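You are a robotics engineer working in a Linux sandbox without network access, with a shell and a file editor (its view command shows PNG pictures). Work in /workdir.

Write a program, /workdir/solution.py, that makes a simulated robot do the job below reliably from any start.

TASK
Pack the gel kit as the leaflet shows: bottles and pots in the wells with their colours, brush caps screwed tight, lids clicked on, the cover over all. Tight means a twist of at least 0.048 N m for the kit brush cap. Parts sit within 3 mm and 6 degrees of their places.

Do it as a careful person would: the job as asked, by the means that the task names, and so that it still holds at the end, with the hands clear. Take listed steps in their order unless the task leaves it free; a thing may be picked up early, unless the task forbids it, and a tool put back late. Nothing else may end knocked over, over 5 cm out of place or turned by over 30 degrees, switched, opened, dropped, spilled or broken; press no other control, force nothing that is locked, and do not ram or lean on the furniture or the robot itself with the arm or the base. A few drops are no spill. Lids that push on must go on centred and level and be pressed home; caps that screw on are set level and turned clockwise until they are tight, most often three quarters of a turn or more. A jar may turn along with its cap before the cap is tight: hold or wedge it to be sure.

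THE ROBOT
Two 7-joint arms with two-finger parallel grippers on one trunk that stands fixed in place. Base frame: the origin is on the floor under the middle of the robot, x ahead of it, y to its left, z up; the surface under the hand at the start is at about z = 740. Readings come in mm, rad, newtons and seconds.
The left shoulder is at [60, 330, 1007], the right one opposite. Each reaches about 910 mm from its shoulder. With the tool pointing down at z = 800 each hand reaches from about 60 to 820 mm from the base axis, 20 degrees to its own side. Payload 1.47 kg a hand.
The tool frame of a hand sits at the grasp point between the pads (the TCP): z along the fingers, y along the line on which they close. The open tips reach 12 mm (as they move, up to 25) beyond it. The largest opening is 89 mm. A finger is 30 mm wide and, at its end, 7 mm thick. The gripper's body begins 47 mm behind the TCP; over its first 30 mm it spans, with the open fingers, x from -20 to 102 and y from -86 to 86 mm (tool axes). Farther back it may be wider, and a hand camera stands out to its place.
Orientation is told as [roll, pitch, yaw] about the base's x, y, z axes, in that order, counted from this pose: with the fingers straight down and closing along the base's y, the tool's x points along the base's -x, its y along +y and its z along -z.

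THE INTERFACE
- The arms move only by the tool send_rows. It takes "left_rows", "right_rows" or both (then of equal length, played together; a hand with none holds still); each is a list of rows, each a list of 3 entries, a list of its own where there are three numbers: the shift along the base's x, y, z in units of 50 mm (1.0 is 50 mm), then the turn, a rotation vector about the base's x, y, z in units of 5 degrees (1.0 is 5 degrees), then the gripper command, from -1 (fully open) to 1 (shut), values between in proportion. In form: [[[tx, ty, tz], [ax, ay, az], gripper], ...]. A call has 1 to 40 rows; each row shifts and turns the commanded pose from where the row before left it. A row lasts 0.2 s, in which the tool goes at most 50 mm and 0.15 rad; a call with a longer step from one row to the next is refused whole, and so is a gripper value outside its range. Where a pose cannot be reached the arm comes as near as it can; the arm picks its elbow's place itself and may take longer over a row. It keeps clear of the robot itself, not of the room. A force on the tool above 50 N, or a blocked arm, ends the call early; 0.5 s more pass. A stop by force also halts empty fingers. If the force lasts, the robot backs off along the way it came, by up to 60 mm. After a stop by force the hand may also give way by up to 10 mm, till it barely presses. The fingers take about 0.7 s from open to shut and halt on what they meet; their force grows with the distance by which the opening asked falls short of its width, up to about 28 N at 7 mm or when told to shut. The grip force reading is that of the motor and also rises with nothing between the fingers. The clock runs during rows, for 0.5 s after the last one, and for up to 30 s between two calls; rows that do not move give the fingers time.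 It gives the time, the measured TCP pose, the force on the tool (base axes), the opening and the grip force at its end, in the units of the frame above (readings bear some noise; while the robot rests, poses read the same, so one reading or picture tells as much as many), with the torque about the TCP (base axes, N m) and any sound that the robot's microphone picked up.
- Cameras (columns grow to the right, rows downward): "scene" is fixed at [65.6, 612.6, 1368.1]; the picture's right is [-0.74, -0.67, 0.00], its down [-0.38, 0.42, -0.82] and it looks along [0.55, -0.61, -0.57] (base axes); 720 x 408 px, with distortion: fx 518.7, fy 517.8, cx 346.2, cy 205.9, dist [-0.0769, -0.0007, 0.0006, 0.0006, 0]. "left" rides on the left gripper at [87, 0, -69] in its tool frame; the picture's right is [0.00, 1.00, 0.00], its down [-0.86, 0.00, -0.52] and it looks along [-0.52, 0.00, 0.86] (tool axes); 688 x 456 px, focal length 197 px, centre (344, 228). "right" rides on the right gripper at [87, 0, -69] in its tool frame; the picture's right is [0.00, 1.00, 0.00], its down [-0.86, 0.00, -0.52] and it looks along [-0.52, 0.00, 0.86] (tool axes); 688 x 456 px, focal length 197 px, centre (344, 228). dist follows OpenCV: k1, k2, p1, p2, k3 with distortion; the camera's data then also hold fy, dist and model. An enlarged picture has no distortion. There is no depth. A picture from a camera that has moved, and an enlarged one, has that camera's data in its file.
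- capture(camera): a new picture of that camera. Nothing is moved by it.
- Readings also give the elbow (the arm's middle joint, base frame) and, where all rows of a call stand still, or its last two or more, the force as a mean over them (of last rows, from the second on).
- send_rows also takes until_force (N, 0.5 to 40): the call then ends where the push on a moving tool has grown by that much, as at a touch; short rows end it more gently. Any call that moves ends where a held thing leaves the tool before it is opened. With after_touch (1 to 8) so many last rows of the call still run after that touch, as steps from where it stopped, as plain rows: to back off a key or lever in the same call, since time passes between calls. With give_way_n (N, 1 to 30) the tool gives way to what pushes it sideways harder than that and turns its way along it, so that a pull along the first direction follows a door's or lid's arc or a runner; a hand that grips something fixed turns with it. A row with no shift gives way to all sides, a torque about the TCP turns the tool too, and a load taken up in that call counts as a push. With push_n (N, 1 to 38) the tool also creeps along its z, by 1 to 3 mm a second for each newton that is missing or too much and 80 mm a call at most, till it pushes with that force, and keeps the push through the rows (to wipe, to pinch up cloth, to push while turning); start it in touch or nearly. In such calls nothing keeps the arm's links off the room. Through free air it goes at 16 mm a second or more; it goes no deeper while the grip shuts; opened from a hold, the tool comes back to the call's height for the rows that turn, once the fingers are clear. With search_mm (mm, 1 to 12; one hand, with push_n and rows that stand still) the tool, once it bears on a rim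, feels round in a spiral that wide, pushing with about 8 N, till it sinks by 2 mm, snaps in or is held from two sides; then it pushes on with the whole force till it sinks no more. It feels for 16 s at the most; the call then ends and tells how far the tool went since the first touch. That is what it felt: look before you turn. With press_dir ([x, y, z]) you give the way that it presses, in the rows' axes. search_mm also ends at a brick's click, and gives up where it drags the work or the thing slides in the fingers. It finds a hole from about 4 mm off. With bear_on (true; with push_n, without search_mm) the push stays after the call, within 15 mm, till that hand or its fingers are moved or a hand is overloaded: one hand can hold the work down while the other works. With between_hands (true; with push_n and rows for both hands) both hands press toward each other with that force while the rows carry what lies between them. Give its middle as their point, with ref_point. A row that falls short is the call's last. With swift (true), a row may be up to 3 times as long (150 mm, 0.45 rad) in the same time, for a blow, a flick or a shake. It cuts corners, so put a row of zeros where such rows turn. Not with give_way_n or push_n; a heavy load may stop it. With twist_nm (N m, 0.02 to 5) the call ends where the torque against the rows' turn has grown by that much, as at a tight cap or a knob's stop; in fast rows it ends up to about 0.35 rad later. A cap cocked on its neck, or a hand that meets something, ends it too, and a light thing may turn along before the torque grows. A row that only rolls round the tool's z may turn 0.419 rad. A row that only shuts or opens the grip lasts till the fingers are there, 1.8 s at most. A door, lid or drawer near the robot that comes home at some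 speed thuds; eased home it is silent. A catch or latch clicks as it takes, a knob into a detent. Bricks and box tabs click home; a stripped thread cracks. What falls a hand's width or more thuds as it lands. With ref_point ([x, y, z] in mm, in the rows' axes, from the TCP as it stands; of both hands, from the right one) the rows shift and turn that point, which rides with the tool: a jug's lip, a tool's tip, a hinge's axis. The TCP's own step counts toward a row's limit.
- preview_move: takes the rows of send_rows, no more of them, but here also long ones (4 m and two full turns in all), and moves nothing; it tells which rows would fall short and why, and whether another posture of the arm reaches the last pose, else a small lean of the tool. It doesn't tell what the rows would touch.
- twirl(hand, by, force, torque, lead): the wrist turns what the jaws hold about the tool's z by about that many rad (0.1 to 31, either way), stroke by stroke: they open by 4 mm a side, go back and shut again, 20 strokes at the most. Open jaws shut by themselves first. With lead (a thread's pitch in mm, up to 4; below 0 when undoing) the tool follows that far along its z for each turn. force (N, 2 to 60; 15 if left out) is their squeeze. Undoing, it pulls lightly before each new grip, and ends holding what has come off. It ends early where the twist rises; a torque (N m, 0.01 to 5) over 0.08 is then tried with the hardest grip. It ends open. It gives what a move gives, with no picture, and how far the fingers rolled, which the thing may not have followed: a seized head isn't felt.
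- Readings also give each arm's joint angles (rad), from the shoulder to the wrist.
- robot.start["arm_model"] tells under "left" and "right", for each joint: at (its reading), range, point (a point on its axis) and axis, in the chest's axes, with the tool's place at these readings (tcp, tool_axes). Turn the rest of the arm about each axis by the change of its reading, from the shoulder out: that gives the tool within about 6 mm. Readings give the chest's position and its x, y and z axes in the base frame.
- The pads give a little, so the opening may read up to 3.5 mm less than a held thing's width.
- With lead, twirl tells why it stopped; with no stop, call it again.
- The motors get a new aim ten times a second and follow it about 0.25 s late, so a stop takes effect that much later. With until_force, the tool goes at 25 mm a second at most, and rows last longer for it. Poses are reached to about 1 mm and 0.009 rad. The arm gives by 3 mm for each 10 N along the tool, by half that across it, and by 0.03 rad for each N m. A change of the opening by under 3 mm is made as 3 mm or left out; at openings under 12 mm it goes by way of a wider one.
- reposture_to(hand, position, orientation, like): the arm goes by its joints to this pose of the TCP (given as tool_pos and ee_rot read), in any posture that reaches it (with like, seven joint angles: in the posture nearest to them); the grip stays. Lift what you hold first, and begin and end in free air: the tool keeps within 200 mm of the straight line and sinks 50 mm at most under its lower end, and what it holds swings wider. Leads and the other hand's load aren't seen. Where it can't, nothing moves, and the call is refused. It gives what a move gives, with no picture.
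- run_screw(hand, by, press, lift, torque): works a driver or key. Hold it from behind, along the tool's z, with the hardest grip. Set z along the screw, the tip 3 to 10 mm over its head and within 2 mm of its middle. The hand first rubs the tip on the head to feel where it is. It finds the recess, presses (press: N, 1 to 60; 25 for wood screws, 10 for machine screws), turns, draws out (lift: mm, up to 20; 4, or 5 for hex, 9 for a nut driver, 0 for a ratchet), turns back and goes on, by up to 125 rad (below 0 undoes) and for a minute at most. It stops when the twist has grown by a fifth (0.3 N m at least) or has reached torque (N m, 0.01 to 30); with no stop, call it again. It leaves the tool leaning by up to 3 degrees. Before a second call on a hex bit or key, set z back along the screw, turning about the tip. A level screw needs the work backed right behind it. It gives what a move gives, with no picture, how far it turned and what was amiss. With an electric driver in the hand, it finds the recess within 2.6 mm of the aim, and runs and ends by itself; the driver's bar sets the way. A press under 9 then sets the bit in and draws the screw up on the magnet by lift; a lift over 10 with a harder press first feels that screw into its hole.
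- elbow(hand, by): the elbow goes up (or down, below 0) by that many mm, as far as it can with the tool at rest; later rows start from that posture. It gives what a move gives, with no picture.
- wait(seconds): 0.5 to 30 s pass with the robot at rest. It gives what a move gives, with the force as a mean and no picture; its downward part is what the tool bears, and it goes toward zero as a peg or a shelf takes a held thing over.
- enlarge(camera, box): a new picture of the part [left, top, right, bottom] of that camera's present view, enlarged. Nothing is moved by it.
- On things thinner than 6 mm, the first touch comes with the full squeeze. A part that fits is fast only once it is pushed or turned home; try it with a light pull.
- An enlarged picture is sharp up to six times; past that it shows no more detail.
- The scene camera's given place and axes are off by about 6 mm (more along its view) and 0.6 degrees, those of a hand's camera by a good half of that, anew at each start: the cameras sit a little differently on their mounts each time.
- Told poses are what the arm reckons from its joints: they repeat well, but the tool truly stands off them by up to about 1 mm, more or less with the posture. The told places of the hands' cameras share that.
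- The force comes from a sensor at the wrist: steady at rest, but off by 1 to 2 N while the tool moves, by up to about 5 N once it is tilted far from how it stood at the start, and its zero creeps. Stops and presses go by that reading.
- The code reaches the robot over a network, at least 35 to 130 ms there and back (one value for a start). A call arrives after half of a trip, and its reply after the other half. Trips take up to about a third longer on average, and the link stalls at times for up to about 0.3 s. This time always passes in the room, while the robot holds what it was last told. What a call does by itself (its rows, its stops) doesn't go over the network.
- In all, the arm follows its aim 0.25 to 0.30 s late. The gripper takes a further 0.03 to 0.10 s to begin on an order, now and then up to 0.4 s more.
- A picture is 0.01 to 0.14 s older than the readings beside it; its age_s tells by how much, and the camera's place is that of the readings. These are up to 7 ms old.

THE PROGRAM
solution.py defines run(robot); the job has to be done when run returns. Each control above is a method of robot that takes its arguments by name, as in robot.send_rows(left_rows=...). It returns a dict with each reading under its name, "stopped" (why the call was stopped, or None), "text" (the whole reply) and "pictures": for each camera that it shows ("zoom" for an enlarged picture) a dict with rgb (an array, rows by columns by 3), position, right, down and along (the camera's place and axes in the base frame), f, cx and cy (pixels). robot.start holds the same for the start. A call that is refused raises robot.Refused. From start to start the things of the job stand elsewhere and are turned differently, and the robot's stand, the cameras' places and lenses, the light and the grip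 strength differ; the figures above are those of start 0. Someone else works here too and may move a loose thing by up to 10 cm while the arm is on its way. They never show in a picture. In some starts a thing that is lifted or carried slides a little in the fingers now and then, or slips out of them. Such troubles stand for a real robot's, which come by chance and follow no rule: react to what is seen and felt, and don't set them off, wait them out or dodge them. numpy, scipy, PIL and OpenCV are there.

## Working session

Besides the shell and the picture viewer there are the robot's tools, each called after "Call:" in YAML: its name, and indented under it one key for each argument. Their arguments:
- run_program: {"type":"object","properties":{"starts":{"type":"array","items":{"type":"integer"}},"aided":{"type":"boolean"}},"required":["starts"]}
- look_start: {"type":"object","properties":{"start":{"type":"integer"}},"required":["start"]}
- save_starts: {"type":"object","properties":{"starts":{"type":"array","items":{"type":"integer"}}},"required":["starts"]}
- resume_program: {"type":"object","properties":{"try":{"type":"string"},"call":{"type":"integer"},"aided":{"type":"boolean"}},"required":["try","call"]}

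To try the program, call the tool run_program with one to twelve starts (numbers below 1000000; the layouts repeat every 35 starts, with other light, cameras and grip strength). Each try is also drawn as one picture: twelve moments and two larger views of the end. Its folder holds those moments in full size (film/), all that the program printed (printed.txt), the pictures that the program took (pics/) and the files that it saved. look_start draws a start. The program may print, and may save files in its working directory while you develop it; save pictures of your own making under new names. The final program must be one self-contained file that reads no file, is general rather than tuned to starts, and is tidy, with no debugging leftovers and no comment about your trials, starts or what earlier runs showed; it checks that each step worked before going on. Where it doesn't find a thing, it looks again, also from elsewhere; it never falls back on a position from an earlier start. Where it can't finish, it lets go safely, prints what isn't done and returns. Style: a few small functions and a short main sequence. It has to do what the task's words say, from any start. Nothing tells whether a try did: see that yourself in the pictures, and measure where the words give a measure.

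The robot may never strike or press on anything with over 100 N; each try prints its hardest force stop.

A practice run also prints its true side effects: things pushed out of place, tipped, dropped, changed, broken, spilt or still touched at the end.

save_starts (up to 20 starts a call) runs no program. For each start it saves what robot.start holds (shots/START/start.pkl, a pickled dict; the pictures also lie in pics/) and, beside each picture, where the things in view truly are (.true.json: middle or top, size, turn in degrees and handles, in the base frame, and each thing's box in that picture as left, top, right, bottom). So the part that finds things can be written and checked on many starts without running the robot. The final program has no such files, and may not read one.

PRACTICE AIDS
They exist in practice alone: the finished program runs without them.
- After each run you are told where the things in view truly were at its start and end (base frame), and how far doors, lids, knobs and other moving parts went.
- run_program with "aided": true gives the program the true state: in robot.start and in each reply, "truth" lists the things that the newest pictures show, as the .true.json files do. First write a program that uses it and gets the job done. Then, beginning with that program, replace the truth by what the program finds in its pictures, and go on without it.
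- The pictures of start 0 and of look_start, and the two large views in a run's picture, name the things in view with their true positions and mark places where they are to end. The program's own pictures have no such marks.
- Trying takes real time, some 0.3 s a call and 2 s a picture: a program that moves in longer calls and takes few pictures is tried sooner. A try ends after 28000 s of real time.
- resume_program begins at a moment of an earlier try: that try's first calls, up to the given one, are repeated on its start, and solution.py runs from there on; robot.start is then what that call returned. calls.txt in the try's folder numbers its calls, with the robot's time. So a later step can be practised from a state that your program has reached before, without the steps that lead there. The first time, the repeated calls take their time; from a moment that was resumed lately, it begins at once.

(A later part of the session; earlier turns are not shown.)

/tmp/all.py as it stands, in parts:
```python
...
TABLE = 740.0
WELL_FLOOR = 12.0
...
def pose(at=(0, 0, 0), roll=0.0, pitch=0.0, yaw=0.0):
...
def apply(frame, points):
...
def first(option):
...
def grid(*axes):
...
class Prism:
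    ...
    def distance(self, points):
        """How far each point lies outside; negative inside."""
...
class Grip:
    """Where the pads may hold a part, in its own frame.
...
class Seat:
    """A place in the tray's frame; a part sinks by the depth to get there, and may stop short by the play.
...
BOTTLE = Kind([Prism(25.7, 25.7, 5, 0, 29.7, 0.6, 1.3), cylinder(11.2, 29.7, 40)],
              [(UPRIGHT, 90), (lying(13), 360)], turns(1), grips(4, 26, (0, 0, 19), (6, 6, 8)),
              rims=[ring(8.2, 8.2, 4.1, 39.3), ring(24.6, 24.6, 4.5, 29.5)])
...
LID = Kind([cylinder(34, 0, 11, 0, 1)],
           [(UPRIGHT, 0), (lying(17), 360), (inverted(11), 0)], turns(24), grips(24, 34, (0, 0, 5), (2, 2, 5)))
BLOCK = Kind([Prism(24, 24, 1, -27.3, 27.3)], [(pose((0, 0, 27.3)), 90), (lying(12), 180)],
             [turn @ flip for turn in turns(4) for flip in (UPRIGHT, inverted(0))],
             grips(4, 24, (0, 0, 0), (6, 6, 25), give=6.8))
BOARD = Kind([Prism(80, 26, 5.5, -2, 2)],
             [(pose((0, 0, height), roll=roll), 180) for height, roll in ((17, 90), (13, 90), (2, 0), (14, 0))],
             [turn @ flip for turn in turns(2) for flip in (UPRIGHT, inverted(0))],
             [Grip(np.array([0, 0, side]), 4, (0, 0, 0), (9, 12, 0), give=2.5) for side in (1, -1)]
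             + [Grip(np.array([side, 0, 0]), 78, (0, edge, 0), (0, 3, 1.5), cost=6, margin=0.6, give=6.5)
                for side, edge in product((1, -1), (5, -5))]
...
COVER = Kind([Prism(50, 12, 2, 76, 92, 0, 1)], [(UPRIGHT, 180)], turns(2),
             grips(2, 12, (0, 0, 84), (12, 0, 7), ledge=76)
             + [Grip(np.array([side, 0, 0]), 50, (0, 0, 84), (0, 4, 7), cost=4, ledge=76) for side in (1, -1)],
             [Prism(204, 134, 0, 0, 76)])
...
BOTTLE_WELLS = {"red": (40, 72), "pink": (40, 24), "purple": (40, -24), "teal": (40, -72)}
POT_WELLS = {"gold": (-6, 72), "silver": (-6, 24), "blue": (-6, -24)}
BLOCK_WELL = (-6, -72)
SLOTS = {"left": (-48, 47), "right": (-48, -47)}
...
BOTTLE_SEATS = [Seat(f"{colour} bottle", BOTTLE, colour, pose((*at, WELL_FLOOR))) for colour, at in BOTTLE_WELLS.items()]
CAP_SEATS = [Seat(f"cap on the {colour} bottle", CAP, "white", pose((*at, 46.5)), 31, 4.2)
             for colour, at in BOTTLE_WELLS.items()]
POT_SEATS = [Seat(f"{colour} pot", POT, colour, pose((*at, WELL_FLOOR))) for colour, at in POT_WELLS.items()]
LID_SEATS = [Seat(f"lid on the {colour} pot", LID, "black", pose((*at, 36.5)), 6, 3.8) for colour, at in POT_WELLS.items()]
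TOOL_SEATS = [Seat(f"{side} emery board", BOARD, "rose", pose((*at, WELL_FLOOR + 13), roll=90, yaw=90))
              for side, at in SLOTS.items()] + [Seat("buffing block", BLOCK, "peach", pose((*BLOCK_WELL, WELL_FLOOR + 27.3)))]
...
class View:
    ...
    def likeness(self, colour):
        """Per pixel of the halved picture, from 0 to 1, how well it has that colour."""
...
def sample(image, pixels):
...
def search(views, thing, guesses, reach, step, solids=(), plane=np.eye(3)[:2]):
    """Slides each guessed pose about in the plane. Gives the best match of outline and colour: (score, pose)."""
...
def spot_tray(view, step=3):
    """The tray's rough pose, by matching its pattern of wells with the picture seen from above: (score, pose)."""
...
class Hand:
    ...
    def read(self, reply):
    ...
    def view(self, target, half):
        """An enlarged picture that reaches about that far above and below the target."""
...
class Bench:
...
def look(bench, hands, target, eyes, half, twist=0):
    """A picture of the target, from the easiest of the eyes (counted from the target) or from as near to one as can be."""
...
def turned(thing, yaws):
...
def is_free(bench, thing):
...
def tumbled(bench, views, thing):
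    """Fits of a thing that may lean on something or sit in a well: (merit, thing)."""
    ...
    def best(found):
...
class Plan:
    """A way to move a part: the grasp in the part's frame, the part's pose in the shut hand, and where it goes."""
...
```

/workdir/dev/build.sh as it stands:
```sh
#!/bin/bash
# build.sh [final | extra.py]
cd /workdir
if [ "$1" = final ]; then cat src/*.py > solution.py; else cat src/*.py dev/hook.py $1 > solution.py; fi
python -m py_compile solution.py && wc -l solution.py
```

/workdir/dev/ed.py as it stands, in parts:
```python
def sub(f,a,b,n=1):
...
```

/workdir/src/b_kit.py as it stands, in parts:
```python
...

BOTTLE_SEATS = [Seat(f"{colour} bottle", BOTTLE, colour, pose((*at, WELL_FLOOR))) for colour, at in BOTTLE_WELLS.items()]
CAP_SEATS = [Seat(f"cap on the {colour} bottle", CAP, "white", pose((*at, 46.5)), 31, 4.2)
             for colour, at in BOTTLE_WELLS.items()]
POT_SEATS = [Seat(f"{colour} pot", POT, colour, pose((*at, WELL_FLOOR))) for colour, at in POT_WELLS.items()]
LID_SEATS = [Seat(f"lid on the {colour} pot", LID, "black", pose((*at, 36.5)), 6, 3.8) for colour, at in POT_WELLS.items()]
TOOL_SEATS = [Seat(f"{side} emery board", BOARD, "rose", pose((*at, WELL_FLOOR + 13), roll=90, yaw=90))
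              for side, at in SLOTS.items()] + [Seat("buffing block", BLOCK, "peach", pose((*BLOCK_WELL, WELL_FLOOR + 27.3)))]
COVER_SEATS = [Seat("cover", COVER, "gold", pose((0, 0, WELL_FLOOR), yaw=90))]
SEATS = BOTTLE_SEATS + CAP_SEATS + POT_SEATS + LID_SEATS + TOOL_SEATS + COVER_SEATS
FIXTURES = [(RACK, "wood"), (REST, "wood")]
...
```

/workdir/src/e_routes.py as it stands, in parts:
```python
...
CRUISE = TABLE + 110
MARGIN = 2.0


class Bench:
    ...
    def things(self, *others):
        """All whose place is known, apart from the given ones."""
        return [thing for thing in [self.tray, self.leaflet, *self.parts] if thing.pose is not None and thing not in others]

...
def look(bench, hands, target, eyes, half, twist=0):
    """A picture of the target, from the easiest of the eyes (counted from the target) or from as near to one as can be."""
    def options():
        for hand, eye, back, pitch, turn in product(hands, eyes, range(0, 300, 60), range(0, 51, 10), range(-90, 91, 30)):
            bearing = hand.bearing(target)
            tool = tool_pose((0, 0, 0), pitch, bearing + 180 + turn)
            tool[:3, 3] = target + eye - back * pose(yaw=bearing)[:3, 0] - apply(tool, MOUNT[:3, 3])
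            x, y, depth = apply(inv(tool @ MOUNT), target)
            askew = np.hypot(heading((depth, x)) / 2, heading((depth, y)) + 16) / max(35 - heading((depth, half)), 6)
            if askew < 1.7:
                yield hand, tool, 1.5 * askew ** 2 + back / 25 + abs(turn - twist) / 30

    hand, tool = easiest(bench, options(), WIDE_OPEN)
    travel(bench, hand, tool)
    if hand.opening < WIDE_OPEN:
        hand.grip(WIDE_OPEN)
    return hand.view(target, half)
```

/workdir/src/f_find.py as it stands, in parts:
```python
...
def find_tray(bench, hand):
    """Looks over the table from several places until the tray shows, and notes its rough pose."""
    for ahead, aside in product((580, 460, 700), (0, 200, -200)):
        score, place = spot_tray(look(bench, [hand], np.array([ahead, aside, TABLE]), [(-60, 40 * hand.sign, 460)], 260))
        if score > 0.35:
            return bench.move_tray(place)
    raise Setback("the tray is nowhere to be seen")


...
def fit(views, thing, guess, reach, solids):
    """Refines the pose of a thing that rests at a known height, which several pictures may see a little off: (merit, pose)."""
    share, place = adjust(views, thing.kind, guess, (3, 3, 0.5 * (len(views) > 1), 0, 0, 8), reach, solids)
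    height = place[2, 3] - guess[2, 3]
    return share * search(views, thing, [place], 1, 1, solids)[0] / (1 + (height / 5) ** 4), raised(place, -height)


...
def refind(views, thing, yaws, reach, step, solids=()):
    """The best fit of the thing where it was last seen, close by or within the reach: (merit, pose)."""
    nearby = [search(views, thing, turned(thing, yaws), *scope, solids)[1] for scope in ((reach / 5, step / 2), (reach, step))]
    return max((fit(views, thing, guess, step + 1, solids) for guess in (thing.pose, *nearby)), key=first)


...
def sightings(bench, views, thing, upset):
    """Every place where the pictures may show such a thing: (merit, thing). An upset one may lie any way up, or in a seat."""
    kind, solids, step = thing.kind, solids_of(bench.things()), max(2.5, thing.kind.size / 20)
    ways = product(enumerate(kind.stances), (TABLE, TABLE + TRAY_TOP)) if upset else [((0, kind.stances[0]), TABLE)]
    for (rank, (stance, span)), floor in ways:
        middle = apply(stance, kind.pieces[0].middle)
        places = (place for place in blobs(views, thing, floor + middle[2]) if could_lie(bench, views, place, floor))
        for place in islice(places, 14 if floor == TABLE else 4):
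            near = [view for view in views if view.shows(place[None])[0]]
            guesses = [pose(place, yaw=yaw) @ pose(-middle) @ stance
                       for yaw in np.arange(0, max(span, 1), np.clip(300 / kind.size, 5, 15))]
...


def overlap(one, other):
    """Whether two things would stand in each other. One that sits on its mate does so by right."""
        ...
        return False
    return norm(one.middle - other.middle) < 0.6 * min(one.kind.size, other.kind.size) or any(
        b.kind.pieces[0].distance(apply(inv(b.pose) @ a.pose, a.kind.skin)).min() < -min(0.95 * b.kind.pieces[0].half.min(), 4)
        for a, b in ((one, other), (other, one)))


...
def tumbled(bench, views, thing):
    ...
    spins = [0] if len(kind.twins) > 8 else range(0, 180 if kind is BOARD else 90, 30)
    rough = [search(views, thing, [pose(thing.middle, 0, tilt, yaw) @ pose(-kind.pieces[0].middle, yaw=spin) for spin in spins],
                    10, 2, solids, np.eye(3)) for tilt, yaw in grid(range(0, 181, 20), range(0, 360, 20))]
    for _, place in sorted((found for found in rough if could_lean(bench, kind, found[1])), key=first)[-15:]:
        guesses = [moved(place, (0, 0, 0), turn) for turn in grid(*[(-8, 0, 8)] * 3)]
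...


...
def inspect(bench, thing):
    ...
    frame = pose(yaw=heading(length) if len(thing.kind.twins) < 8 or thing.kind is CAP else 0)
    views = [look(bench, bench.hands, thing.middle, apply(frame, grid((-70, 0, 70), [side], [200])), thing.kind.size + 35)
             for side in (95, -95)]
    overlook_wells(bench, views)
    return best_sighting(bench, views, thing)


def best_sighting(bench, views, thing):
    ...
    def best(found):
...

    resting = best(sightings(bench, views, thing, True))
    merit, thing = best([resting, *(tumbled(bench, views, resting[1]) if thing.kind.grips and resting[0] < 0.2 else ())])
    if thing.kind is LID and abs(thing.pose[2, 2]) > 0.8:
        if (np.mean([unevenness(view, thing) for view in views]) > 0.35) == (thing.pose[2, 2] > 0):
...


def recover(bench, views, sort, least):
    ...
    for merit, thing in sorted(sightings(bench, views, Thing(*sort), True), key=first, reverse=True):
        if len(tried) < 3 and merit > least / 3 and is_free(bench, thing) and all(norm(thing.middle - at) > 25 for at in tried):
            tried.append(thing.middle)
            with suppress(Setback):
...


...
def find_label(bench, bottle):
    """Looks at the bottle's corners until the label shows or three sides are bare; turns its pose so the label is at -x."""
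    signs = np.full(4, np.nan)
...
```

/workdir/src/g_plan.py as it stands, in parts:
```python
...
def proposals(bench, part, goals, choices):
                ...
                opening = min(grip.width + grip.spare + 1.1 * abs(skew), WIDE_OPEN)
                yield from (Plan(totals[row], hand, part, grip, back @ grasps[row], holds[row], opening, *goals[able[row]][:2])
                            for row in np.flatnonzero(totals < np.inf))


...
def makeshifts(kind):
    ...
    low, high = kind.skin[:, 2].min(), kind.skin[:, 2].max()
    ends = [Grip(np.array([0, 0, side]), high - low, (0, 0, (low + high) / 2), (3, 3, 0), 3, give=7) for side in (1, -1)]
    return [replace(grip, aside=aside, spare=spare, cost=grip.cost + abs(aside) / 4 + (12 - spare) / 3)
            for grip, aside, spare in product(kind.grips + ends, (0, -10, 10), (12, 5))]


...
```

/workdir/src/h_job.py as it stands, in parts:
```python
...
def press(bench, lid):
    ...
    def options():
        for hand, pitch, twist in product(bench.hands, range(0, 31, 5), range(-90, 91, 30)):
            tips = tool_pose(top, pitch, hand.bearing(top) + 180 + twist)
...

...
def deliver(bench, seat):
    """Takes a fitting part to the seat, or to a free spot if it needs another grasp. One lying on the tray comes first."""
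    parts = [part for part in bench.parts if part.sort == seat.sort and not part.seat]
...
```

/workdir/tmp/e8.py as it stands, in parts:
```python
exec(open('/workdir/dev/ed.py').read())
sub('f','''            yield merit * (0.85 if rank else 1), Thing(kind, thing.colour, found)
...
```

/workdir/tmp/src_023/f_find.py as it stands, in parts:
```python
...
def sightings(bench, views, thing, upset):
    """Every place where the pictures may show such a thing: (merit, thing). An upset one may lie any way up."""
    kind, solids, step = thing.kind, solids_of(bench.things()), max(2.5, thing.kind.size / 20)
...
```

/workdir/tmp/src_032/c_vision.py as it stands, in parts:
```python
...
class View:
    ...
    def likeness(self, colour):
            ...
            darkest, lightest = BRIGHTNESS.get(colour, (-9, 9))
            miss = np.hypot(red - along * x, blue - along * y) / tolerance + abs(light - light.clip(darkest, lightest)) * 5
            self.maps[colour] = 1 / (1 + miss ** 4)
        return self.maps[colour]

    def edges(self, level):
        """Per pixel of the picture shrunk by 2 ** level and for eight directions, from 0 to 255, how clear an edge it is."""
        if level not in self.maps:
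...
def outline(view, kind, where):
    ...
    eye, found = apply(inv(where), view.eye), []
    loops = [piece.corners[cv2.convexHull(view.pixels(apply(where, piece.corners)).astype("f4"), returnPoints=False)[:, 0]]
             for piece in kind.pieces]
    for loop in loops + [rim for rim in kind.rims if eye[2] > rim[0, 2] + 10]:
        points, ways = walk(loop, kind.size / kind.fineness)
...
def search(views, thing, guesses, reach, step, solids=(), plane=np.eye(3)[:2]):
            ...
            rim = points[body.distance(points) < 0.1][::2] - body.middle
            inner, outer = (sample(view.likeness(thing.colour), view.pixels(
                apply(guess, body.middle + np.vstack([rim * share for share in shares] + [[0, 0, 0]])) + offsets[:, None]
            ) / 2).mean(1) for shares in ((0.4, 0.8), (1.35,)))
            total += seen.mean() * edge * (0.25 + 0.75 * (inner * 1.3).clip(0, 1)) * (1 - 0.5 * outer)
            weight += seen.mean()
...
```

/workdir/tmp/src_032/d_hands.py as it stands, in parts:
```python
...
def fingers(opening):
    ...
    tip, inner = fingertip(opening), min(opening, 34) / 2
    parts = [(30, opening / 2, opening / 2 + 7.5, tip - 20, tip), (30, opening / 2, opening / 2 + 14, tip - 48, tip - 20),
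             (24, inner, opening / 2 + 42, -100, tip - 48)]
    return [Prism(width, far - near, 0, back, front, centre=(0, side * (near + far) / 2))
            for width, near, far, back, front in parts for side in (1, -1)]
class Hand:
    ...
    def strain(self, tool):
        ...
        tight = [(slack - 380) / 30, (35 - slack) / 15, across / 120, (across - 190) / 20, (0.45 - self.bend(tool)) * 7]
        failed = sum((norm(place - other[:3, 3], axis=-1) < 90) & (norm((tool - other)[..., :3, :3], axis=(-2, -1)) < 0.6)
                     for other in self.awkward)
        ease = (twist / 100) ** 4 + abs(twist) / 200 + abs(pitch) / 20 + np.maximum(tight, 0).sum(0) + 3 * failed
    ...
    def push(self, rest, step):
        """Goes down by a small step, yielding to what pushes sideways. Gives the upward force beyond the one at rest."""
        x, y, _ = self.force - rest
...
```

View /workdir/start0/pics/000_scene.png

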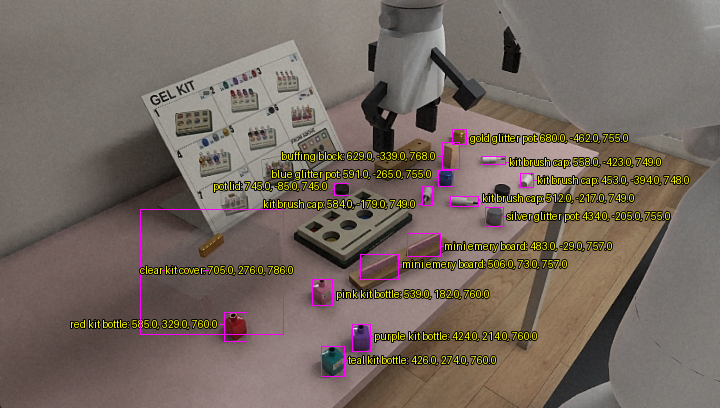

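```bash
cd /workdir; cp -r src tmp/src_035; cat > tmp/e40.py <<'E'
exec(open('dev/ed.py').read())
sub('b','''BOTTLE_SEATS = [Seat(f"{colour} bottle", BOTTLE, colour, pose((*at, WELL_FLOOR))) for colour, at in BOTTLE_WELLS.items()]''',
'''BOTTLE_SEATS = [Seat(f"{colour} bottle", BOTTLE, colour, pose((*at, WELL_FLOOR)))
                for colour, at in BOTTLE_WELLS.items()]''')
sub('b','''LID_SEATS = [Seat(f"lid on the {colour} pot", LID, "black", pose((*at, 36.5)), 6, 3.8) for colour, at in POT_WELLS.items()]''',
'''LID_SEATS = [Seat(f"lid on the {colour} pot", LID, "black", pose((*at, 36.5)), 6, 3.8)
             for colour, at in POT_WELLS.items()]''')
sub('b','''TOOL_SEATS = [Seat(f"{side} emery board", BOARD, "rose", pose((*at, WELL_FLOOR + 13), roll=90, yaw=90))
              for side, at in SLOTS.items()] + [Seat("buffing block", BLOCK, "peach", pose((*BLOCK_WELL, WELL_FLOOR + 27.3)))]
COVER_SEATS = [Seat("cover", COVER, "gold", pose((0, 0, WELL_FLOOR), yaw=90))]
SEATS = BOTTLE_SEATS + CAP_SEATS + POT_SEATS + LID_SEATS + TOOL_SEATS + COVER_SEATS''',
'''BOARD_SEATS = [Seat(f"{side} emery board", BOARD, "rose", pose((*at, WELL_FLOOR + 13), roll=90, yaw=90))
               for side, at in SLOTS.items()]
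BLOCK_SEAT = Seat("buffing block", BLOCK, "peach", pose((*BLOCK_WELL, WELL_FLOOR + 27.3)))
COVER_SEAT = Seat("cover", COVER, "gold", pose((0, 0, WELL_FLOOR), yaw=90))
SEATS = [*BOTTLE_SEATS, *CAP_SEATS, *POT_SEATS, *LID_SEATS, *BOARD_SEATS, BLOCK_SEAT, COVER_SEAT]''')
sub('c','''            miss = np.hypot(red - along * x, blue - along * y) / tolerance + abs(light - light.clip(darkest, lightest)) * 5
''','''            miss = np.hypot(red - along * x, blue - along * y) / tolerance
            miss += 5 * abs(light - light.clip(darkest, lightest))
''')
sub('c','"""Per pixel of the picture shrunk by 2 ** level and for eight directions, from 0 to 255, how clear an edge it is."""',
 '"""Per pixel of the picture shrunk by 2 ** level and for eight directions, from 0 to 255, its edginess."""')
sub('c','''    loops = [piece.corners[cv2.convexHull(view.pixels(apply(where, piece.corners)).astype("f4"), returnPoints=False)[:, 0]]
             for piece in kind.pieces]
''','''    shown = [view.pixels(apply(where, piece.corners)).astype("f4") for piece in kind.pieces]
    loops = [piece.corners[cv2.convexHull(pixels, returnPoints=False)[:, 0]]
             for piece, pixels in zip(kind.pieces, shown)]
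''')
sub('c','''            inner, outer = (sample(view.likeness(thing.colour), view.pixels(
                apply(guess, body.middle + np.vstack([rim * share for share in shares] + [[0, 0, 0]])) + offsets[:, None]
            ) / 2).mean(1) for shares in ((0.4, 0.8), (1.35,)))
''','''            zones = [np.vstack([rim * share for share in shares] + [[0, 0, 0]]) for shares in ((0.4, 0.8), (1.35,))]
            pixels = [view.pixels(apply(guess, body.middle + zone) + offsets[:, None]) for zone in zones]
            inner, outer = (sample(view.likeness(thing.colour), zone / 2).mean(1) for zone in pixels)
''')
sub('d','''    parts = [(30, opening / 2, opening / 2 + 7.5, tip - 20, tip), (30, opening / 2, opening / 2 + 14, tip - 48, tip - 20),
             (24, inner, opening / 2 + 42, -100, tip - 48)]''','''    parts = [(30, opening / 2, opening / 2 + 7.5, tip - 20, tip),
             (30, opening / 2, opening / 2 + 14, tip - 48, tip - 20),
             (24, inner, opening / 2 + 42, -100, tip - 48)]''')
sub('d','''        failed = sum((norm(place - other[:3, 3], axis=-1) < 90) & (norm((tool - other)[..., :3, :3], axis=(-2, -1)) < 0.6)
                     for other in self.awkward)''','''        failed = sum((norm(place - other[:3, 3], axis=-1) < 90)
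                     & (norm((tool - other)[..., :3, :3], axis=(-2, -1)) < 0.6) for other in self.awkward)''')
sub('d','"""Goes down by a small step, yielding to what pushes sideways. Gives the upward force beyond the one at rest."""',
 '"""Goes down by a small step, yielding to what pushes sideways. Gives the upward force beyond the rest."""')
sub('e','''        return [thing for thing in [self.tray, self.leaflet, *self.parts] if thing.pose is not None and thing not in others]''',
'''        everything = [self.tray, self.leaflet, *self.parts]
        return [thing for thing in everything if thing.pose is not None and thing not in others]''')
sub('e','"""A picture of the target, from the easiest of the eyes (counted from the target) or from as near to one as can be."""',
 '"""A picture of the target, from the easiest of the eyes (counted from the target) or from near one."""')
sub('e','''        for hand, eye, back, pitch, turn in product(hands, eyes, range(0, 300, 60), range(0, 51, 10), range(-90, 91, 30)):''',
'''        for hand, eye, back, pitch, turn in product(hands, eyes, range(0, 300, 60), range(0, 51, 10), TWISTS):''')
sub('e','MARGIN = 2.0\n','MARGIN = 2.0\nTWISTS = range(-90, 91, 30)\n')
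sub('h','range(0, 31, 5), range(-90, 91, 30))','range(0, 31, 5), TWISTS)')
sub('f','''        score, place = spot_tray(look(bench, [hand], np.array([ahead, aside, TABLE]), [(-60, 40 * hand.sign, 460)], 260))
''','''        view = look(bench, [hand], np.array([ahead, aside, TABLE]), [(-60, 40 * hand.sign, 460)], 260)
        score, place = spot_tray(view)
''')
sub('f','"""Refines the pose of a thing that rests at a known height, which several pictures may see a little off: (merit, pose)."""',
 '"""Refines the pose of a thing that rests at a known height, which pictures may see a little off: (merit, pose)."""')
sub('f','''    nearby = [search(views, thing, turned(thing, yaws), *scope, solids)[1] for scope in ((reach / 5, step / 2), (reach, step))]
''','''    nearby = [search(views, thing, turned(thing, yaws), *scope, solids)[1]
              for scope in ((reach / 5, step / 2), (reach, step))]
''')
sub('f','"""Every place where the pictures may show such a thing: (merit, thing). An upset one may lie any way up, or in a seat."""',
 '"""Every place where the pictures may show such a thing: (merit, thing). An upset one may lie any way up."""')
sub('f','''    return norm(one.middle - other.middle) < 0.6 * min(one.kind.size, other.kind.size) or any(
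        b.kind.pieces[0].distance(apply(inv(b.pose) @ a.pose, a.kind.skin)).min() < -min(0.95 * b.kind.pieces[0].half.min(), 4)
        for a, b in ((one, other), (other, one)))
''','''    return (norm(one.middle - other.middle) < 0.6 * min(one.kind.size, other.kind.size)
            or pierces(one, other) or pierces(other, one))
''')
sub('f','''def overlap(one, other):''','''def pierces(one, other):
    body = other.kind.pieces[0]
    return body.distance(apply(inv(other.pose) @ one.pose, one.kind.skin)).min() < -min(0.95 * body.half.min(), 4)


def overlap(one, other):''')
sub('f','''    rough = [search(views, thing, [pose(thing.middle, 0, tilt, yaw) @ pose(-kind.pieces[0].middle, yaw=spin) for spin in spins],
                    10, 2, solids, np.eye(3)) for tilt, yaw in grid(range(0, 181, 20), range(0, 360, 20))]
''','''    spun = [pose(-kind.pieces[0].middle, yaw=spin) for spin in spins]
    rough = [search(views, thing, pose(thing.middle, 0, tilt, yaw) @ spun, 10, 2, solids, np.eye(3))
             for tilt, yaw in grid(range(0, 181, 20), range(0, 360, 20))]
''')
sub('f','''    views = [look(bench, bench.hands, thing.middle, apply(frame, grid((-70, 0, 70), [side], [200])), thing.kind.size + 35)
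             for side in (95, -95)]
''','''    sides = [apply(frame, grid((-70, 0, 70), [side], [200])) for side in (95, -95)]
    views = [look(bench, bench.hands, thing.middle, eyes, thing.kind.size + 35) for eyes in sides]
''')
sub('f','''    merit, thing = best([resting, *(tumbled(bench, views, resting[1]) if thing.kind.grips and resting[0] < 0.2 else ())])
''','''    leaning = tumbled(bench, views, resting[1]) if thing.kind.grips and resting[0] < 0.2 else ()
    merit, thing = best([resting, *leaning])
''')
sub('f','''        if len(tried) < 3 and merit > least / 3 and is_free(bench, thing) and all(norm(thing.middle - at) > 25 for at in tried):
''','''        untried = len(tried) < 3 and all(norm(thing.middle - at) > 25 for at in tried)
        if untried and merit > least / 3 and is_free(bench, thing):
''')
sub('f','"""Looks at the bottle\'s corners until the label shows or three sides are bare; turns its pose so the label is at -x."""',
 '"""Looks at the bottle\'s corners until the label shows or three sides are bare, and puts the label at its -x."""')
sub('g','''                yield from (Plan(totals[row], hand, part, grip, back @ grasps[row], holds[row], opening, *goals[able[row]][:2])
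                            for row in np.flatnonzero(totals < np.inf))
''','''                for row in np.flatnonzero(totals < np.inf):
                    seat, goal, _ = goals[able[row]]
                    yield Plan(totals[row], hand, part, grip, back @ grasps[row], holds[row], opening, seat, goal)
''')
sub('g','''    ends = [Grip(np.array([0, 0, side]), high - low, (0, 0, (low + high) / 2), (3, 3, 0), 3, give=7) for side in (1, -1)]
''','''    ends = [Grip(np.array([0, 0, side]), high - low, (0, 0, (low + high) / 2), (3, 3, 0), 3, give=7)
            for side in (1, -1)]
''')
sub('h','"""Takes a fitting part to the seat, or to a free spot if it needs another grasp. One lying on the tray comes first."""',
 '"""Takes a fitting part to the seat, or to a free spot if it needs another grasp. One on the tray comes first."""')
E
python tmp/e40.py; awk 'length>120 {print FILENAME": "FNR": "length}' src/*.py; grep -n "TOOL_SEATS\|COVER_SEATS" src/*.py dev/*.py; dev/build.sh; ls runs | tail -20
```

```text
dev/drop2.py:21:        for seat in POT_SEATS[1:]+LID_SEATS[1:]+TOOL_SEATS+COVER_SEATS: pack(bench,seat)
1819 solution.py
031_start30
032_start28
032_start29
032_start30
032_start31
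032_start32
032_start33
032_start34
032_start43
033_start26
033_start30
033_start31
033_start38
033_start41
033_start43
033_start44
033_start58
034_start31
035_start45
035_start47
```

```bash
cd /workdir; sed -i 's/TOOL_SEATS+COVER_SEATS/BOARD_SEATS+[BLOCK_SEAT,COVER_SEAT]/' dev/drop2.py; ls runs | sed 's/.*start//' | sort -n | uniq | tr '\n' ' '; df -h . | tail -1; du -sh runs
```

```text
0 1 2 3 4 5 6 7 8 9 10 11 12 13 14 15 16 17 18 19 20 21 22 23 24 25 26 27 28 29 30 31 32 33 34 38 41 43 44 45 47 58 /dev/vda        252G  7.3G   74G   9% /
5.7G	runs
```

Call:
run_program:
  starts: [78,105,106,107,109,110,111,112]
  aided: true

```text
start 78: the program ran to its end; ended at 1593 s after 950 calls; force stops 0; side effects: none; picture: runs/036_start78/film.png
truly, at the start (base frame, mm): red kit bottle middle [627.0, -52.0, 760.0], turned 42.0 degrees; pink kit bottle middle [623.0, 33.0, 760.0], turned -98.0 degrees; purple kit bottle middle [544.0, 155.0, 760.0], turned -55.0 degrees; teal kit bottle middle [615.0, 166.0, 760.0], turned 82.0 degrees; gold glitter pot middle [603.0, -441.0, 755.0], turned -30.0 degrees; silver glitter pot middle [749.0, -334.0, 755.0], turned 16.0 degrees; blue glitter pot middle [858.0, -18.0, 755.0], turned -54.0 degrees; buffing block middle [613.0, -153.0, 768.0], turned 70.0 degrees; mini emery board middle [558.0, 17.0, 757.0], turned -91.0 degrees; mini emery board middle [557.0, -87.0, 757.0], turned -91.0 degrees; clear kit cover middle [743.0, 197.0, 786.0], turned -105.0 degrees; kit brush cap middle [565.0, -311.0, 749.0], turned -156.0 degrees; kit brush cap middle [731.0, -233.0, 749.0], turned -70.0 degrees; kit brush cap middle [863.0, -135.0, 749.0], turned 100.0 degrees; kit brush cap middle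 [914.0, -361.0, 749.0], turned -39.0 degrees; pot lid middle [598.0, -222.0, 745.0], turned -108.0 degrees
truly, at the end (base frame, mm): red kit bottle middle [771.0, 22.0, 772.0], turned -90.0 degrees; pink kit bottle middle [771.0, -26.0, 772.0], turned -90.0 degrees; purple kit bottle middle [771.0, -73.0, 772.0], turned -91.0 degrees; teal kit bottle middle [771.0, -122.0, 772.0], turned -90.0 degrees; gold glitter pot middle [725.0, 22.0, 767.0], turned -45.0 degrees; silver glitter pot middle [725.0, -25.0, 767.0], turned 32.0 degrees; blue glitter pot middle [724.0, -74.0, 767.0], turned -143.0 degrees; buffing block middle [724.0, -122.0, 779.0], turned 90.0 degrees; mini emery board middle [683.0, -96.0, 765.0], turned -90.0 degrees; mini emery board middle [683.0, -3.0, 765.0], turned -90.0 degrees; clear kit cover middle [730.0, -50.0, 798.0], turned -90.0 degrees; kit brush cap middle [771.0, -26.0, 787.0], turned 83.0 degrees; kit brush cap middle [771.0, -73.0, 787.0], turned 76.0 degrees; kit brush cap middle [771.0, -122.0, 787.0], turned 70.0 degrees; kit brush cap middle [771.0, 22.0, 787.0], turned 20.0 degrees; pot lid middle [725.0, -25.0, 781.0], turned 159.0 degrees
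red bottle: the fingers did not close on the part
The kit is packed.
clock 1593 wall 1711 cpu 163 calls 950

start 105: the program ran to its end; ended at 1156 s after 691 calls; force stops 0; side effects: none; picture: runs/036_start105/film.png
truly, at the start (base frame, mm): red kit bottle middle [586.0, 329.0, 760.0], turned 0.0 degrees; pink kit bottle middle [539.0, 182.0, 760.0], turned -94.0 degrees; purple kit bottle middle [424.0, 214.0, 760.0], turned 140.0 degrees; teal kit bottle middle [426.0, 274.0, 760.0], turned -95.0 degrees; gold glitter pot middle [680.0, -462.0, 755.0], turned -138.0 degrees; silver glitter pot middle [433.0, -205.0, 755.0], turned 15.0 degrees; blue glitter pot middle [591.0, -265.0, 755.0], turned -81.0 degrees; buffing block middle [629.0, -339.0, 768.0], turned 86.0 degrees; mini emery board middle [506.0, 72.0, 757.0], turned -103.0 degrees; mini emery board middle [483.0, -29.0, 757.0], turned -103.0 degrees; clear kit cover middle [705.0, 276.0, 786.0], turned 101.0 degrees; kit brush cap middle [453.0, -395.0, 748.0], turned -172.0 degrees; kit brush cap middle [512.0, -217.0, 749.0], turned 120.0 degrees; kit brush cap middle [558.0, -423.0, 749.0], turned -44.0 degrees; kit brush cap middle [584.0, -179.0, 749.0], turned -155.0 degrees; pot lid middle [745.0, -86.0, 745.0], turned 34.0 degrees
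truly, at the end (base frame, mm): red kit bottle middle [670.0, 72.0, 772.0], turned -90.0 degrees; pink kit bottle middle [670.0, 24.0, 772.0], turned -91.0 degrees; purple kit bottle middle [670.0, -24.0, 772.0], turned -90.0 degrees; teal kit bottle middle [670.0, -72.0, 772.0], turned -90.0 degrees; gold glitter pot middle [625.0, 71.0, 767.0], turned -111.0 degrees; silver glitter pot middle [625.0, 24.0, 767.0], turned -2.0 degrees; blue glitter pot middle [624.0, -24.0, 767.0], turned -96.0 degrees; buffing block middle [625.0, -72.0, 779.0], turned 90.0 degrees; mini emery board middle [582.0, -46.0, 765.0], turned -90.0 degrees; mini emery board middle [583.0, 47.0, 765.0], turned -90.0 degrees; clear kit cover middle [630.0, 0.0, 798.0], turned 90.0 degrees; kit brush cap middle [670.0, -24.0, 787.0], turned -11.0 degrees; kit brush cap middle [670.0, 72.0, 787.0], turned 35.0 degrees; kit brush cap middle [670.0, -72.0, 787.0], turned 29.0 degrees; kit brush cap middle [670.0, 24.0, 787.0], turned 85.0 degrees; pot lid middle [625.0, 24.0, 781.0], turned -9.0 degrees
The kit is packed.
clock 1156 wall 1295 cpu 61 calls 691

start 106: the program ran to its end; ended at 1345 s after 804 calls; force stops 0; side effects: none; picture: runs/036_start106/film.png
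truly, at the start (base frame, mm): red kit bottle middle [607.0, 150.0, 760.0], turned -150.0 degrees; pink kit bottle middle [521.0, 307.0, 760.0], turned 67.0 degrees; purple kit bottle middle [525.0, 31.0, 760.0], turned 79.0 degrees; teal kit bottle middle [412.0, 102.0, 760.0], turned -101.0 degrees; gold glitter pot middle [449.0, -171.0, 755.0], turned 134.0 degrees; silver glitter pot middle [582.0, -208.0, 755.0], turned 37.0 degrees; blue glitter pot middle [606.0, -275.0, 755.0], turned -92.0 degrees; buffing block middle [632.0, -393.0, 768.0], turned 82.0 degrees; mini emery board middle [471.0, 132.0, 757.0], turned -90.0 degrees; mini emery board middle [471.0, 28.0, 757.0], turned -90.0 degrees; clear kit cover middle [680.0, 409.0, 786.0], turned -11.0 degrees; kit brush cap middle [784.0, -5.0, 749.0], turned -97.0 degrees; kit brush cap middle [481.0, -89.0, 749.0], turned 172.0 degrees; kit brush cap middle [522.0, -307.0, 749.0], turned -163.0 degrees; kit brush cap middle [766.0, -50.0, 749.0], turned -71.0 degrees; pot lid middle [747.0, -402.0, 745.0], turned -109.0 degrees
truly, at the end (base frame, mm): red kit bottle middle [669.0, 73.0, 772.0], turned -89.0 degrees; pink kit bottle middle [670.0, 26.0, 772.0], turned -90.0 degrees; purple kit bottle middle [670.0, -23.0, 772.0], turned -90.0 degrees; teal kit bottle middle [670.0, -71.0, 772.0], turned -90.0 degrees; gold glitter pot middle [623.0, 73.0, 767.0], turned 119.0 degrees; silver glitter pot middle [623.0, 25.0, 767.0], turned 20.0 degrees; blue glitter pot middle [624.0, -23.0, 767.0], turned -93.0 degrees; buffing block middle [624.0, -71.0, 779.0], turned 90.0 degrees; mini emery board middle [582.0, -47.0, 765.0], turned -90.0 degrees; mini emery board middle [581.0, 47.0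, 765.0], turned -90.0 degrees; clear kit cover middle [630.0, 2.0, 798.0], turned -90.0 degrees; kit brush cap middle [670.0, -71.0, 787.0], turned 40.0 degrees; kit brush cap middle [669.0, 73.0, 787.0], turned -173.0 degrees; kit brush cap middle [670.0, 26.0, 787.0], turned 77.0 degrees; kit brush cap middle [670.0, -23.0, 787.0], turned -7.0 degrees; pot lid middle [624.0, -23.0, 781.0], turned -60.0 degrees
cap on the red bottle: the part slipped out of the fingers
The kit is packed.
clock 1345 wall 1492 cpu 112 calls 804

start 107: the program ran to its end; ended at 1082 s after 692 calls; force stops 0; side effects: none; picture: runs/036_start107/film.png
truly, at the start (base frame, mm): red kit bottle middle [546.0, 138.0, 760.0], turned -75.0 degrees; pink kit bottle middle [479.0, 186.0, 760.0], turned 53.0 degrees; purple kit bottle middle [427.0, 169.0, 760.0], turned -131.0 degrees; teal kit bottle middle [522.0, 40.0, 760.0], turned 120.0 degrees; gold glitter pot middle [735.0, -45.0, 755.0], turned 96.0 degrees; silver glitter pot middle [542.0, -326.0, 755.0], turned -156.0 degrees; blue glitter pot middle [528.0, -225.0, 755.0], turned -125.0 degrees; buffing block middle [673.0, -199.0, 768.0], turned -7.0 degrees; mini emery board middle [434.0, 11.0, 757.0], turned -88.0 degrees; mini emery board middle [438.0, -93.0, 757.0], turned -88.0 degrees; clear kit cover middle [671.0, 297.0, 786.0], turned 87.0 degrees; kit brush cap middle [490.0, -280.0, 749.0], turned -95.0 degrees; kit brush cap middle [536.0, -81.0, 749.0], turned -137.0 degrees; kit brush cap middle [533.0, -154.0, 749.0], turned 179.0 degrees; kit brush cap middle [431.0, -215.0, 749.0], turned -175.0 degrees; pot lid middle [776.0, -193.0, 745.0], turned 43.0 degrees
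truly, at the end (base frame, mm): red kit bottle middle [670.0, 22.0, 772.0], turned -90.0 degrees; pink kit bottle middle [670.0, -26.0, 772.0], turned -90.0 degrees; purple kit bottle middle [670.0, -74.0, 772.0], turned -90.0 degrees; teal kit bottle middle [670.0, -122.0, 772.0], turned -90.0 degrees; gold glitter pot middle [625.0, 22.0, 767.0], turned 79.0 degrees; silver glitter pot middle [624.0, -26.0, 767.0], turned -156.0 degrees; blue glitter pot middle [624.0, -74.0, 767.0], turned -136.0 degrees; buffing block middle [624.0, -121.0, 779.0], turned 0.0 degrees; mini emery board middle [583.0, -4.0, 765.0], turned -90.0 degrees; mini emery board middle [583.0, -97.0, 765.0], turned -90.0 degrees; clear kit cover middle [630.0, -50.0, 798.0], turned 90.0 degrees; kit brush cap middle [670.0, -122.0, 787.0], turned 85.0 degrees; kit brush cap middle [670.0, -74.0, 787.0], turned -12.0 degrees; kit brush cap middle [670.0, 22.0, 787.0], turned 55.0 degrees; kit brush cap middle [670.0, -26.0, 787.0], turned -26.0 degrees; pot lid middle [624.0, -74.0, 781.0], turned 13.0 degrees
The kit is packed.
clock 1082 wall 1234 cpu 63 calls 692

start 109: the program ran to its end; ended at 1174 s after 703 calls; force stops 0; side effects: none; picture: runs/036_start109/film.png
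truly, at the start (base frame, mm): red kit bottle middle [610.0, 161.0, 760.0], turned 70.0 degrees; pink kit bottle middle [526.0, 98.0, 760.0], turned -123.0 degrees; purple kit bottle middle [488.0, 268.0, 760.0], turned 103.0 degrees; teal kit bottle middle [517.0, 197.0, 760.0], turned 0.0 degrees; gold glitter pot middle [441.0, -322.0, 755.0], turned -58.0 degrees; silver glitter pot middle [795.0, -110.0, 755.0], turned 162.0 degrees; blue glitter pot middle [512.0, -260.0, 755.0], turned 39.0 degrees; buffing block middle [526.0, -7.0, 768.0], turned -78.0 degrees; mini emery board middle [430.0, 17.0, 757.0], turned -79.0 degrees; mini emery board middle [450.0, -85.0, 757.0], turned -79.0 degrees; clear kit cover middle [644.0, 359.0, 786.0], turned -109.0 degrees; kit brush cap middle [653.0, -256.0, 749.0], turned 12.0 degrees; kit brush cap middle [793.0, -16.0, 749.0], turned 124.0 degrees; kit brush cap middle [812.0, -242.0, 749.0], turned 31.0 degrees; kit brush cap middle [636.0, -470.0, 749.0], turned -19.0 degrees; pot lid middle [757.0, 80.0, 745.0], turned -50.0 degrees
truly, at the end (base frame, mm): red kit bottle middle [671.0, 72.0, 772.0], turned -90.0 degrees; pink kit bottle middle [671.0, 24.0, 772.0], turned -90.0 degrees; purple kit bottle middle [670.0, -24.0, 772.0], turned -90.0 degrees; teal kit bottle middle [670.0, -72.0, 772.0], turned -90.0 degrees; gold glitter pot middle [624.0, 72.0, 767.0], turned -42.0 degrees; silver glitter pot middle [626.0, 24.0, 767.0], turned 146.0 degrees; blue glitter pot middle [624.0, -24.0, 767.0], turned 22.0 degrees; buffing block middle [625.0, -72.0, 779.0], turned -90.0 degrees; mini emery board middle [582.0, 47.0, 765.0], turned -90.0 degrees; mini emery board middle [582.0, -46.0, 765.0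], turned -90.0 degrees; clear kit cover middle [630.0, 0.0, 798.0], turned 90.0 degrees; kit brush cap middle [671.0, 72.0, 787.0], turned 94.0 degrees; kit brush cap middle [670.0, -72.0, 787.0], turned -23.0 degrees; kit brush cap middle [670.0, -24.0, 787.0], turned 130.0 degrees; kit brush cap middle [671.0, 24.0, 787.0], turned 98.0 degrees; pot lid middle [624.0, -24.0, 781.0], turned -52.0 degrees
The kit is packed.
clock 1174 wall 1291 cpu 75 calls 703

start 110: the program ran to its end; ended at 1273 s after 795 calls; force stops 0; side effects: none; picture: runs/036_start110/film.png
truly, at the start (base frame, mm): red kit bottle middle [391.0, 304.0, 760.0], turned -106.0 degrees; pink kit bottle middle [476.0, 183.0, 760.0], turned -25.0 degrees; purple kit bottle middle [474.0, 286.0, 760.0], turned 177.0 degrees; teal kit bottle middle [373.0, 36.0, 760.0], turned 110.0 degrees; gold glitter pot middle [707.0, -25.0, 755.0], turned -96.0 degrees; silver glitter pot middle [443.0, -262.0, 755.0], turned -164.0 degrees; blue glitter pot middle [747.0, -188.0, 755.0], turned -6.0 degrees; buffing block middle [385.0, -424.0, 768.0], turned 56.0 degrees; mini emery board middle [453.0, 59.0, 757.0], turned -96.0 degrees; mini emery board middle [442.0, -44.0, 757.0], turned -96.0 degrees; clear kit cover middle [632.0, 142.0, 786.0], turned -14.0 degrees; kit brush cap middle [403.0, -382.0, 749.0], turned -101.0 degrees; kit brush cap middle [768.0, -54.0, 749.0], turned 11.0 degrees; kit brush cap middle [697.0, -114.0, 749.0], turned 48.0 degrees; kit brush cap middle [676.0, -194.0, 749.0], turned 173.0 degrees; pot lid middle [536.0, -564.0, 745.0], turned 68.0 degrees
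truly, at the end (base frame, mm): red kit bottle middle [621.0, -27.0, 772.0], turned -90.0 degrees; pink kit bottle middle [621.0, -76.0, 772.0], turned -90.0 degrees; purple kit bottle middle [621.0, -124.0, 772.0], turned -90.0 degrees; teal kit bottle middle [621.0, -172.0, 772.0], turned -90.0 degrees; gold glitter pot middle [574.0, -28.0, 767.0], turned -124.0 degrees; silver glitter pot middle [574.0, -76.0, 767.0], turned 178.0 degrees; blue glitter pot middle [575.0, -123.0, 767.0], turned -23.0 degrees; buffing block middle [575.0, -172.0, 779.0], turned 90.0 degrees; mini emery board middle [533.0, -146.0, 765.0], turned -90.0 degrees; mini emery board middle [533.0, -53.0, 765.0], turned -90.0 degrees; clear kit cover middle [581.0, -99.0, 798.0], turned -90.0 degrees; kit brush cap middle [621.0, -172.0, 787.0], turned 118.0 degrees; kit brush cap middle [621.0, -124.0, 787.0], turned 79.0 degrees; kit brush cap middle [621.0, -76.0, 787.0], turned 159.0 degrees; kit brush cap middle [621.0, -27.0, 787.0], turned 45.0 degrees; pot lid middle [574.0, -76.0, 781.0], turned 98.0 degrees
gold pot: the fingers did not close on the part
The kit is packed.
clock 1273 wall 1467 cpu 122 calls 795

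start 111: the program ran to its end; ended at 1469 s after 876 calls; force stops 0; side effects: none; picture: runs/036_start111/film.png
truly, at the start (base frame, mm): red kit bottle middle [551.0, 429.0, 760.0], turned 68.0 degrees; pink kit bottle middle [471.0, 436.0, 760.0], turned 22.0 degrees; purple kit bottle middle [744.0, 8.0, 760.0], turned -29.0 degrees; teal kit bottle middle [519.0, 80.0, 760.0], turned -29.0 degrees; gold glitter pot middle [525.0, -59.0, 755.0], turned 31.0 degrees; silver glitter pot middle [490.0, -201.0, 755.0], turned 137.0 degrees; blue glitter pot middle [498.0, -404.0, 755.0], turned -79.0 degrees; buffing block middle [488.0, -114.0, 768.0], turned 38.0 degrees; mini emery board middle [465.0, 82.0, 757.0], turned -90.0 degrees; mini emery board middle [465.0, -22.0, 757.0], turned -90.0 degrees; clear kit cover middle [615.0, 256.0, 786.0], turned -72.0 degrees; kit brush cap middle [904.0, -225.0, 749.0], turned 43.0 degrees; kit brush cap middle [664.0, -166.0, 749.0], turned 4.0 degrees; kit brush cap middle [548.0, -267.0, 749.0], turned 159.0 degrees; kit brush cap middle [780.0, -177.0, 749.0], turned 159.0 degrees; pot lid middle [468.0, -323.0, 745.0], turned -138.0 degrees
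truly, at the end (base frame, mm): red kit bottle middle [670.0, 72.0, 772.0], turned -90.0 degrees; pink kit bottle middle [671.0, 24.0, 772.0], turned -90.0 degrees; purple kit bottle middle [670.0, -24.0, 772.0], turned -90.0 degrees; teal kit bottle middle [670.0, -72.0, 772.0], turned -90.0 degrees; gold glitter pot middle [624.0, 72.0, 767.0], turned 43.0 degrees; silver glitter pot middle [624.0, 25.0, 767.0], turned 122.0 degrees; blue glitter pot middle [624.0, -24.0, 767.0], turned -63.0 degrees; buffing block middle [624.0, -72.0, 779.0], turned 0.0 degrees; mini emery board middle [583.0, 46.0, 765.0], turned -90.0 degrees; mini emery board middle [583.0, -47.0, 765.0], turned -90.0 degrees; clear kit cover middle [631.0, -1.0, 798.0], turned -90.0 degrees; kit brush cap middle [670.0, -24.0, 787.0], turned -137.0 degrees; kit brush cap middle [670.0, -72.0, 787.0], turned -61.0 degrees; kit brush cap middle [670.0, 72.0, 787.0], turned 126.0 degrees; kit brush cap middle [671.0, 24.0, 787.0], turned 46.0 degrees; pot lid middle [624.0, 72.0, 781.0], turned -136.0 degrees
cap on the purple bottle: the arm can't get there
lid on the silver pot: the fingers did not close on the part
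The kit is packed.
clock 1469 wall 1610 cpu 159 calls 876

start 112: the program ran to its end; ended at 1579 s after 985 calls; force stops 0; side effects: none; picture: runs/036_start112/film.png
truly, at the start (base frame, mm): red kit bottle middle [658.0, 376.0, 760.0], turned 66.0 degrees; pink kit bottle middle [571.0, 130.0, 760.0], turned -45.0 degrees; purple kit bottle middle [611.0, -221.0, 760.0], turned 70.0 degrees; teal kit bottle middle [421.0, 271.0, 760.0], turned -54.0 degrees; gold glitter pot middle [643.0, -461.0, 755.0], turned -113.0 degrees; silver glitter pot middle [614.0, -368.0, 755.0], turned -133.0 degrees; blue glitter pot middle [633.0, -280.0, 755.0], turned 116.0 degrees; buffing block middle [450.0, -334.0, 768.0], turned 143.0 degrees; mini emery board middle [448.0, -51.0, 757.0], turned -89.0 degrees; mini emery board middle [450.0, -155.0, 757.0], turned -89.0 degrees; clear kit cover middle [716.0, 209.0, 786.0], turned 81.0 degrees; kit brush cap middle [569.0, -480.0, 749.0], turned -109.0 degrees; kit brush cap middle [746.0, -171.0, 749.0], turned -171.0 degrees; kit brush cap middle [459.0, -272.0, 749.0], turned -179.0 degrees; kit brush cap middle [706.0, -199.0, 749.0], turned -16.0 degrees; pot lid middle [895.0, -305.0, 745.0], turned -101.0 degrees
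truly, at the end (base frame, mm): red kit bottle middle [671.0, 22.0, 772.0], turned -90.0 degrees; pink kit bottle middle [671.0, -26.0, 772.0], turned -90.0 degrees; purple kit bottle middle [671.0, -74.0, 772.0], turned -90.0 degrees; teal kit bottle middle [672.0, -122.0, 772.0], turned -90.0 degrees; gold glitter pot middle [625.0, 23.0, 767.0], turned -85.0 degrees; silver glitter pot middle [625.0, -26.0, 767.0], turned -133.0 degrees; blue glitter pot middle [625.0, -74.0, 767.0], turned 113.0 degrees; buffing block middle [625.0, -123.0, 779.0], turned -180.0 degrees; mini emery board middle [583.0, -3.0, 765.0], turned -90.0 degrees; mini emery board middle [584.0, -97.0, 765.0], turned 90.0 degrees; clear kit cover middle [631.0, -50.0, 798.0], turned 91.0 degrees; kit brush cap middle [671.0, -26.0, 787.0], turned 88.0 degrees; kit brush cap middle [672.0, -122.0, 787.0], turned -16.0 degrees; kit brush cap middle [671.0, 22.0, 787.0], turned 38.0 degrees; kit brush cap middle [671.0, -74.0, 787.0], turned 13.0 degrees; pot lid middle [625.0, -26.0, 781.0], turned -146.0 degrees
lid on the gold pot: the part slipped out of the fingers
lid on the blue pot: the lid was turned over and has to be found again
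lid on the blue pot: the lid was turned over and has to be found again
right emery board: the part does not go in
The kit is packed.
clock 1578 wall 1709 cpu 183 calls 985
```

```bash
cd /workdir; cat dev/sb2.sh; dev/sb2.sh 036 8 | cut -c1-260
```

```text
#!/bin/bash
# sb2.sh RUN nbefore : context of each first-level setback
awk -v n=${2:-4} -v w=${W:-230} '!/^adjust|^refind|^    |^pick $|^put $/{sub(/ T \([^)]*\)/,""); a[++k]=substr($0,1,w); if($0~/^plan_for/)p=a[k]; if($0~/^!!/ && a[k-1]!~/^!!|^set_down/ && $0!~/can.t be put/ && $0!~/slipped/){print "-----"; print p; for(i=k-n;i<=k;i++) print a[i]}}' /workdir/runs/$1/log.txtawk: fatal: cannot open file `/workdir/runs/036/log.txt' for reading: No such file or directory
```

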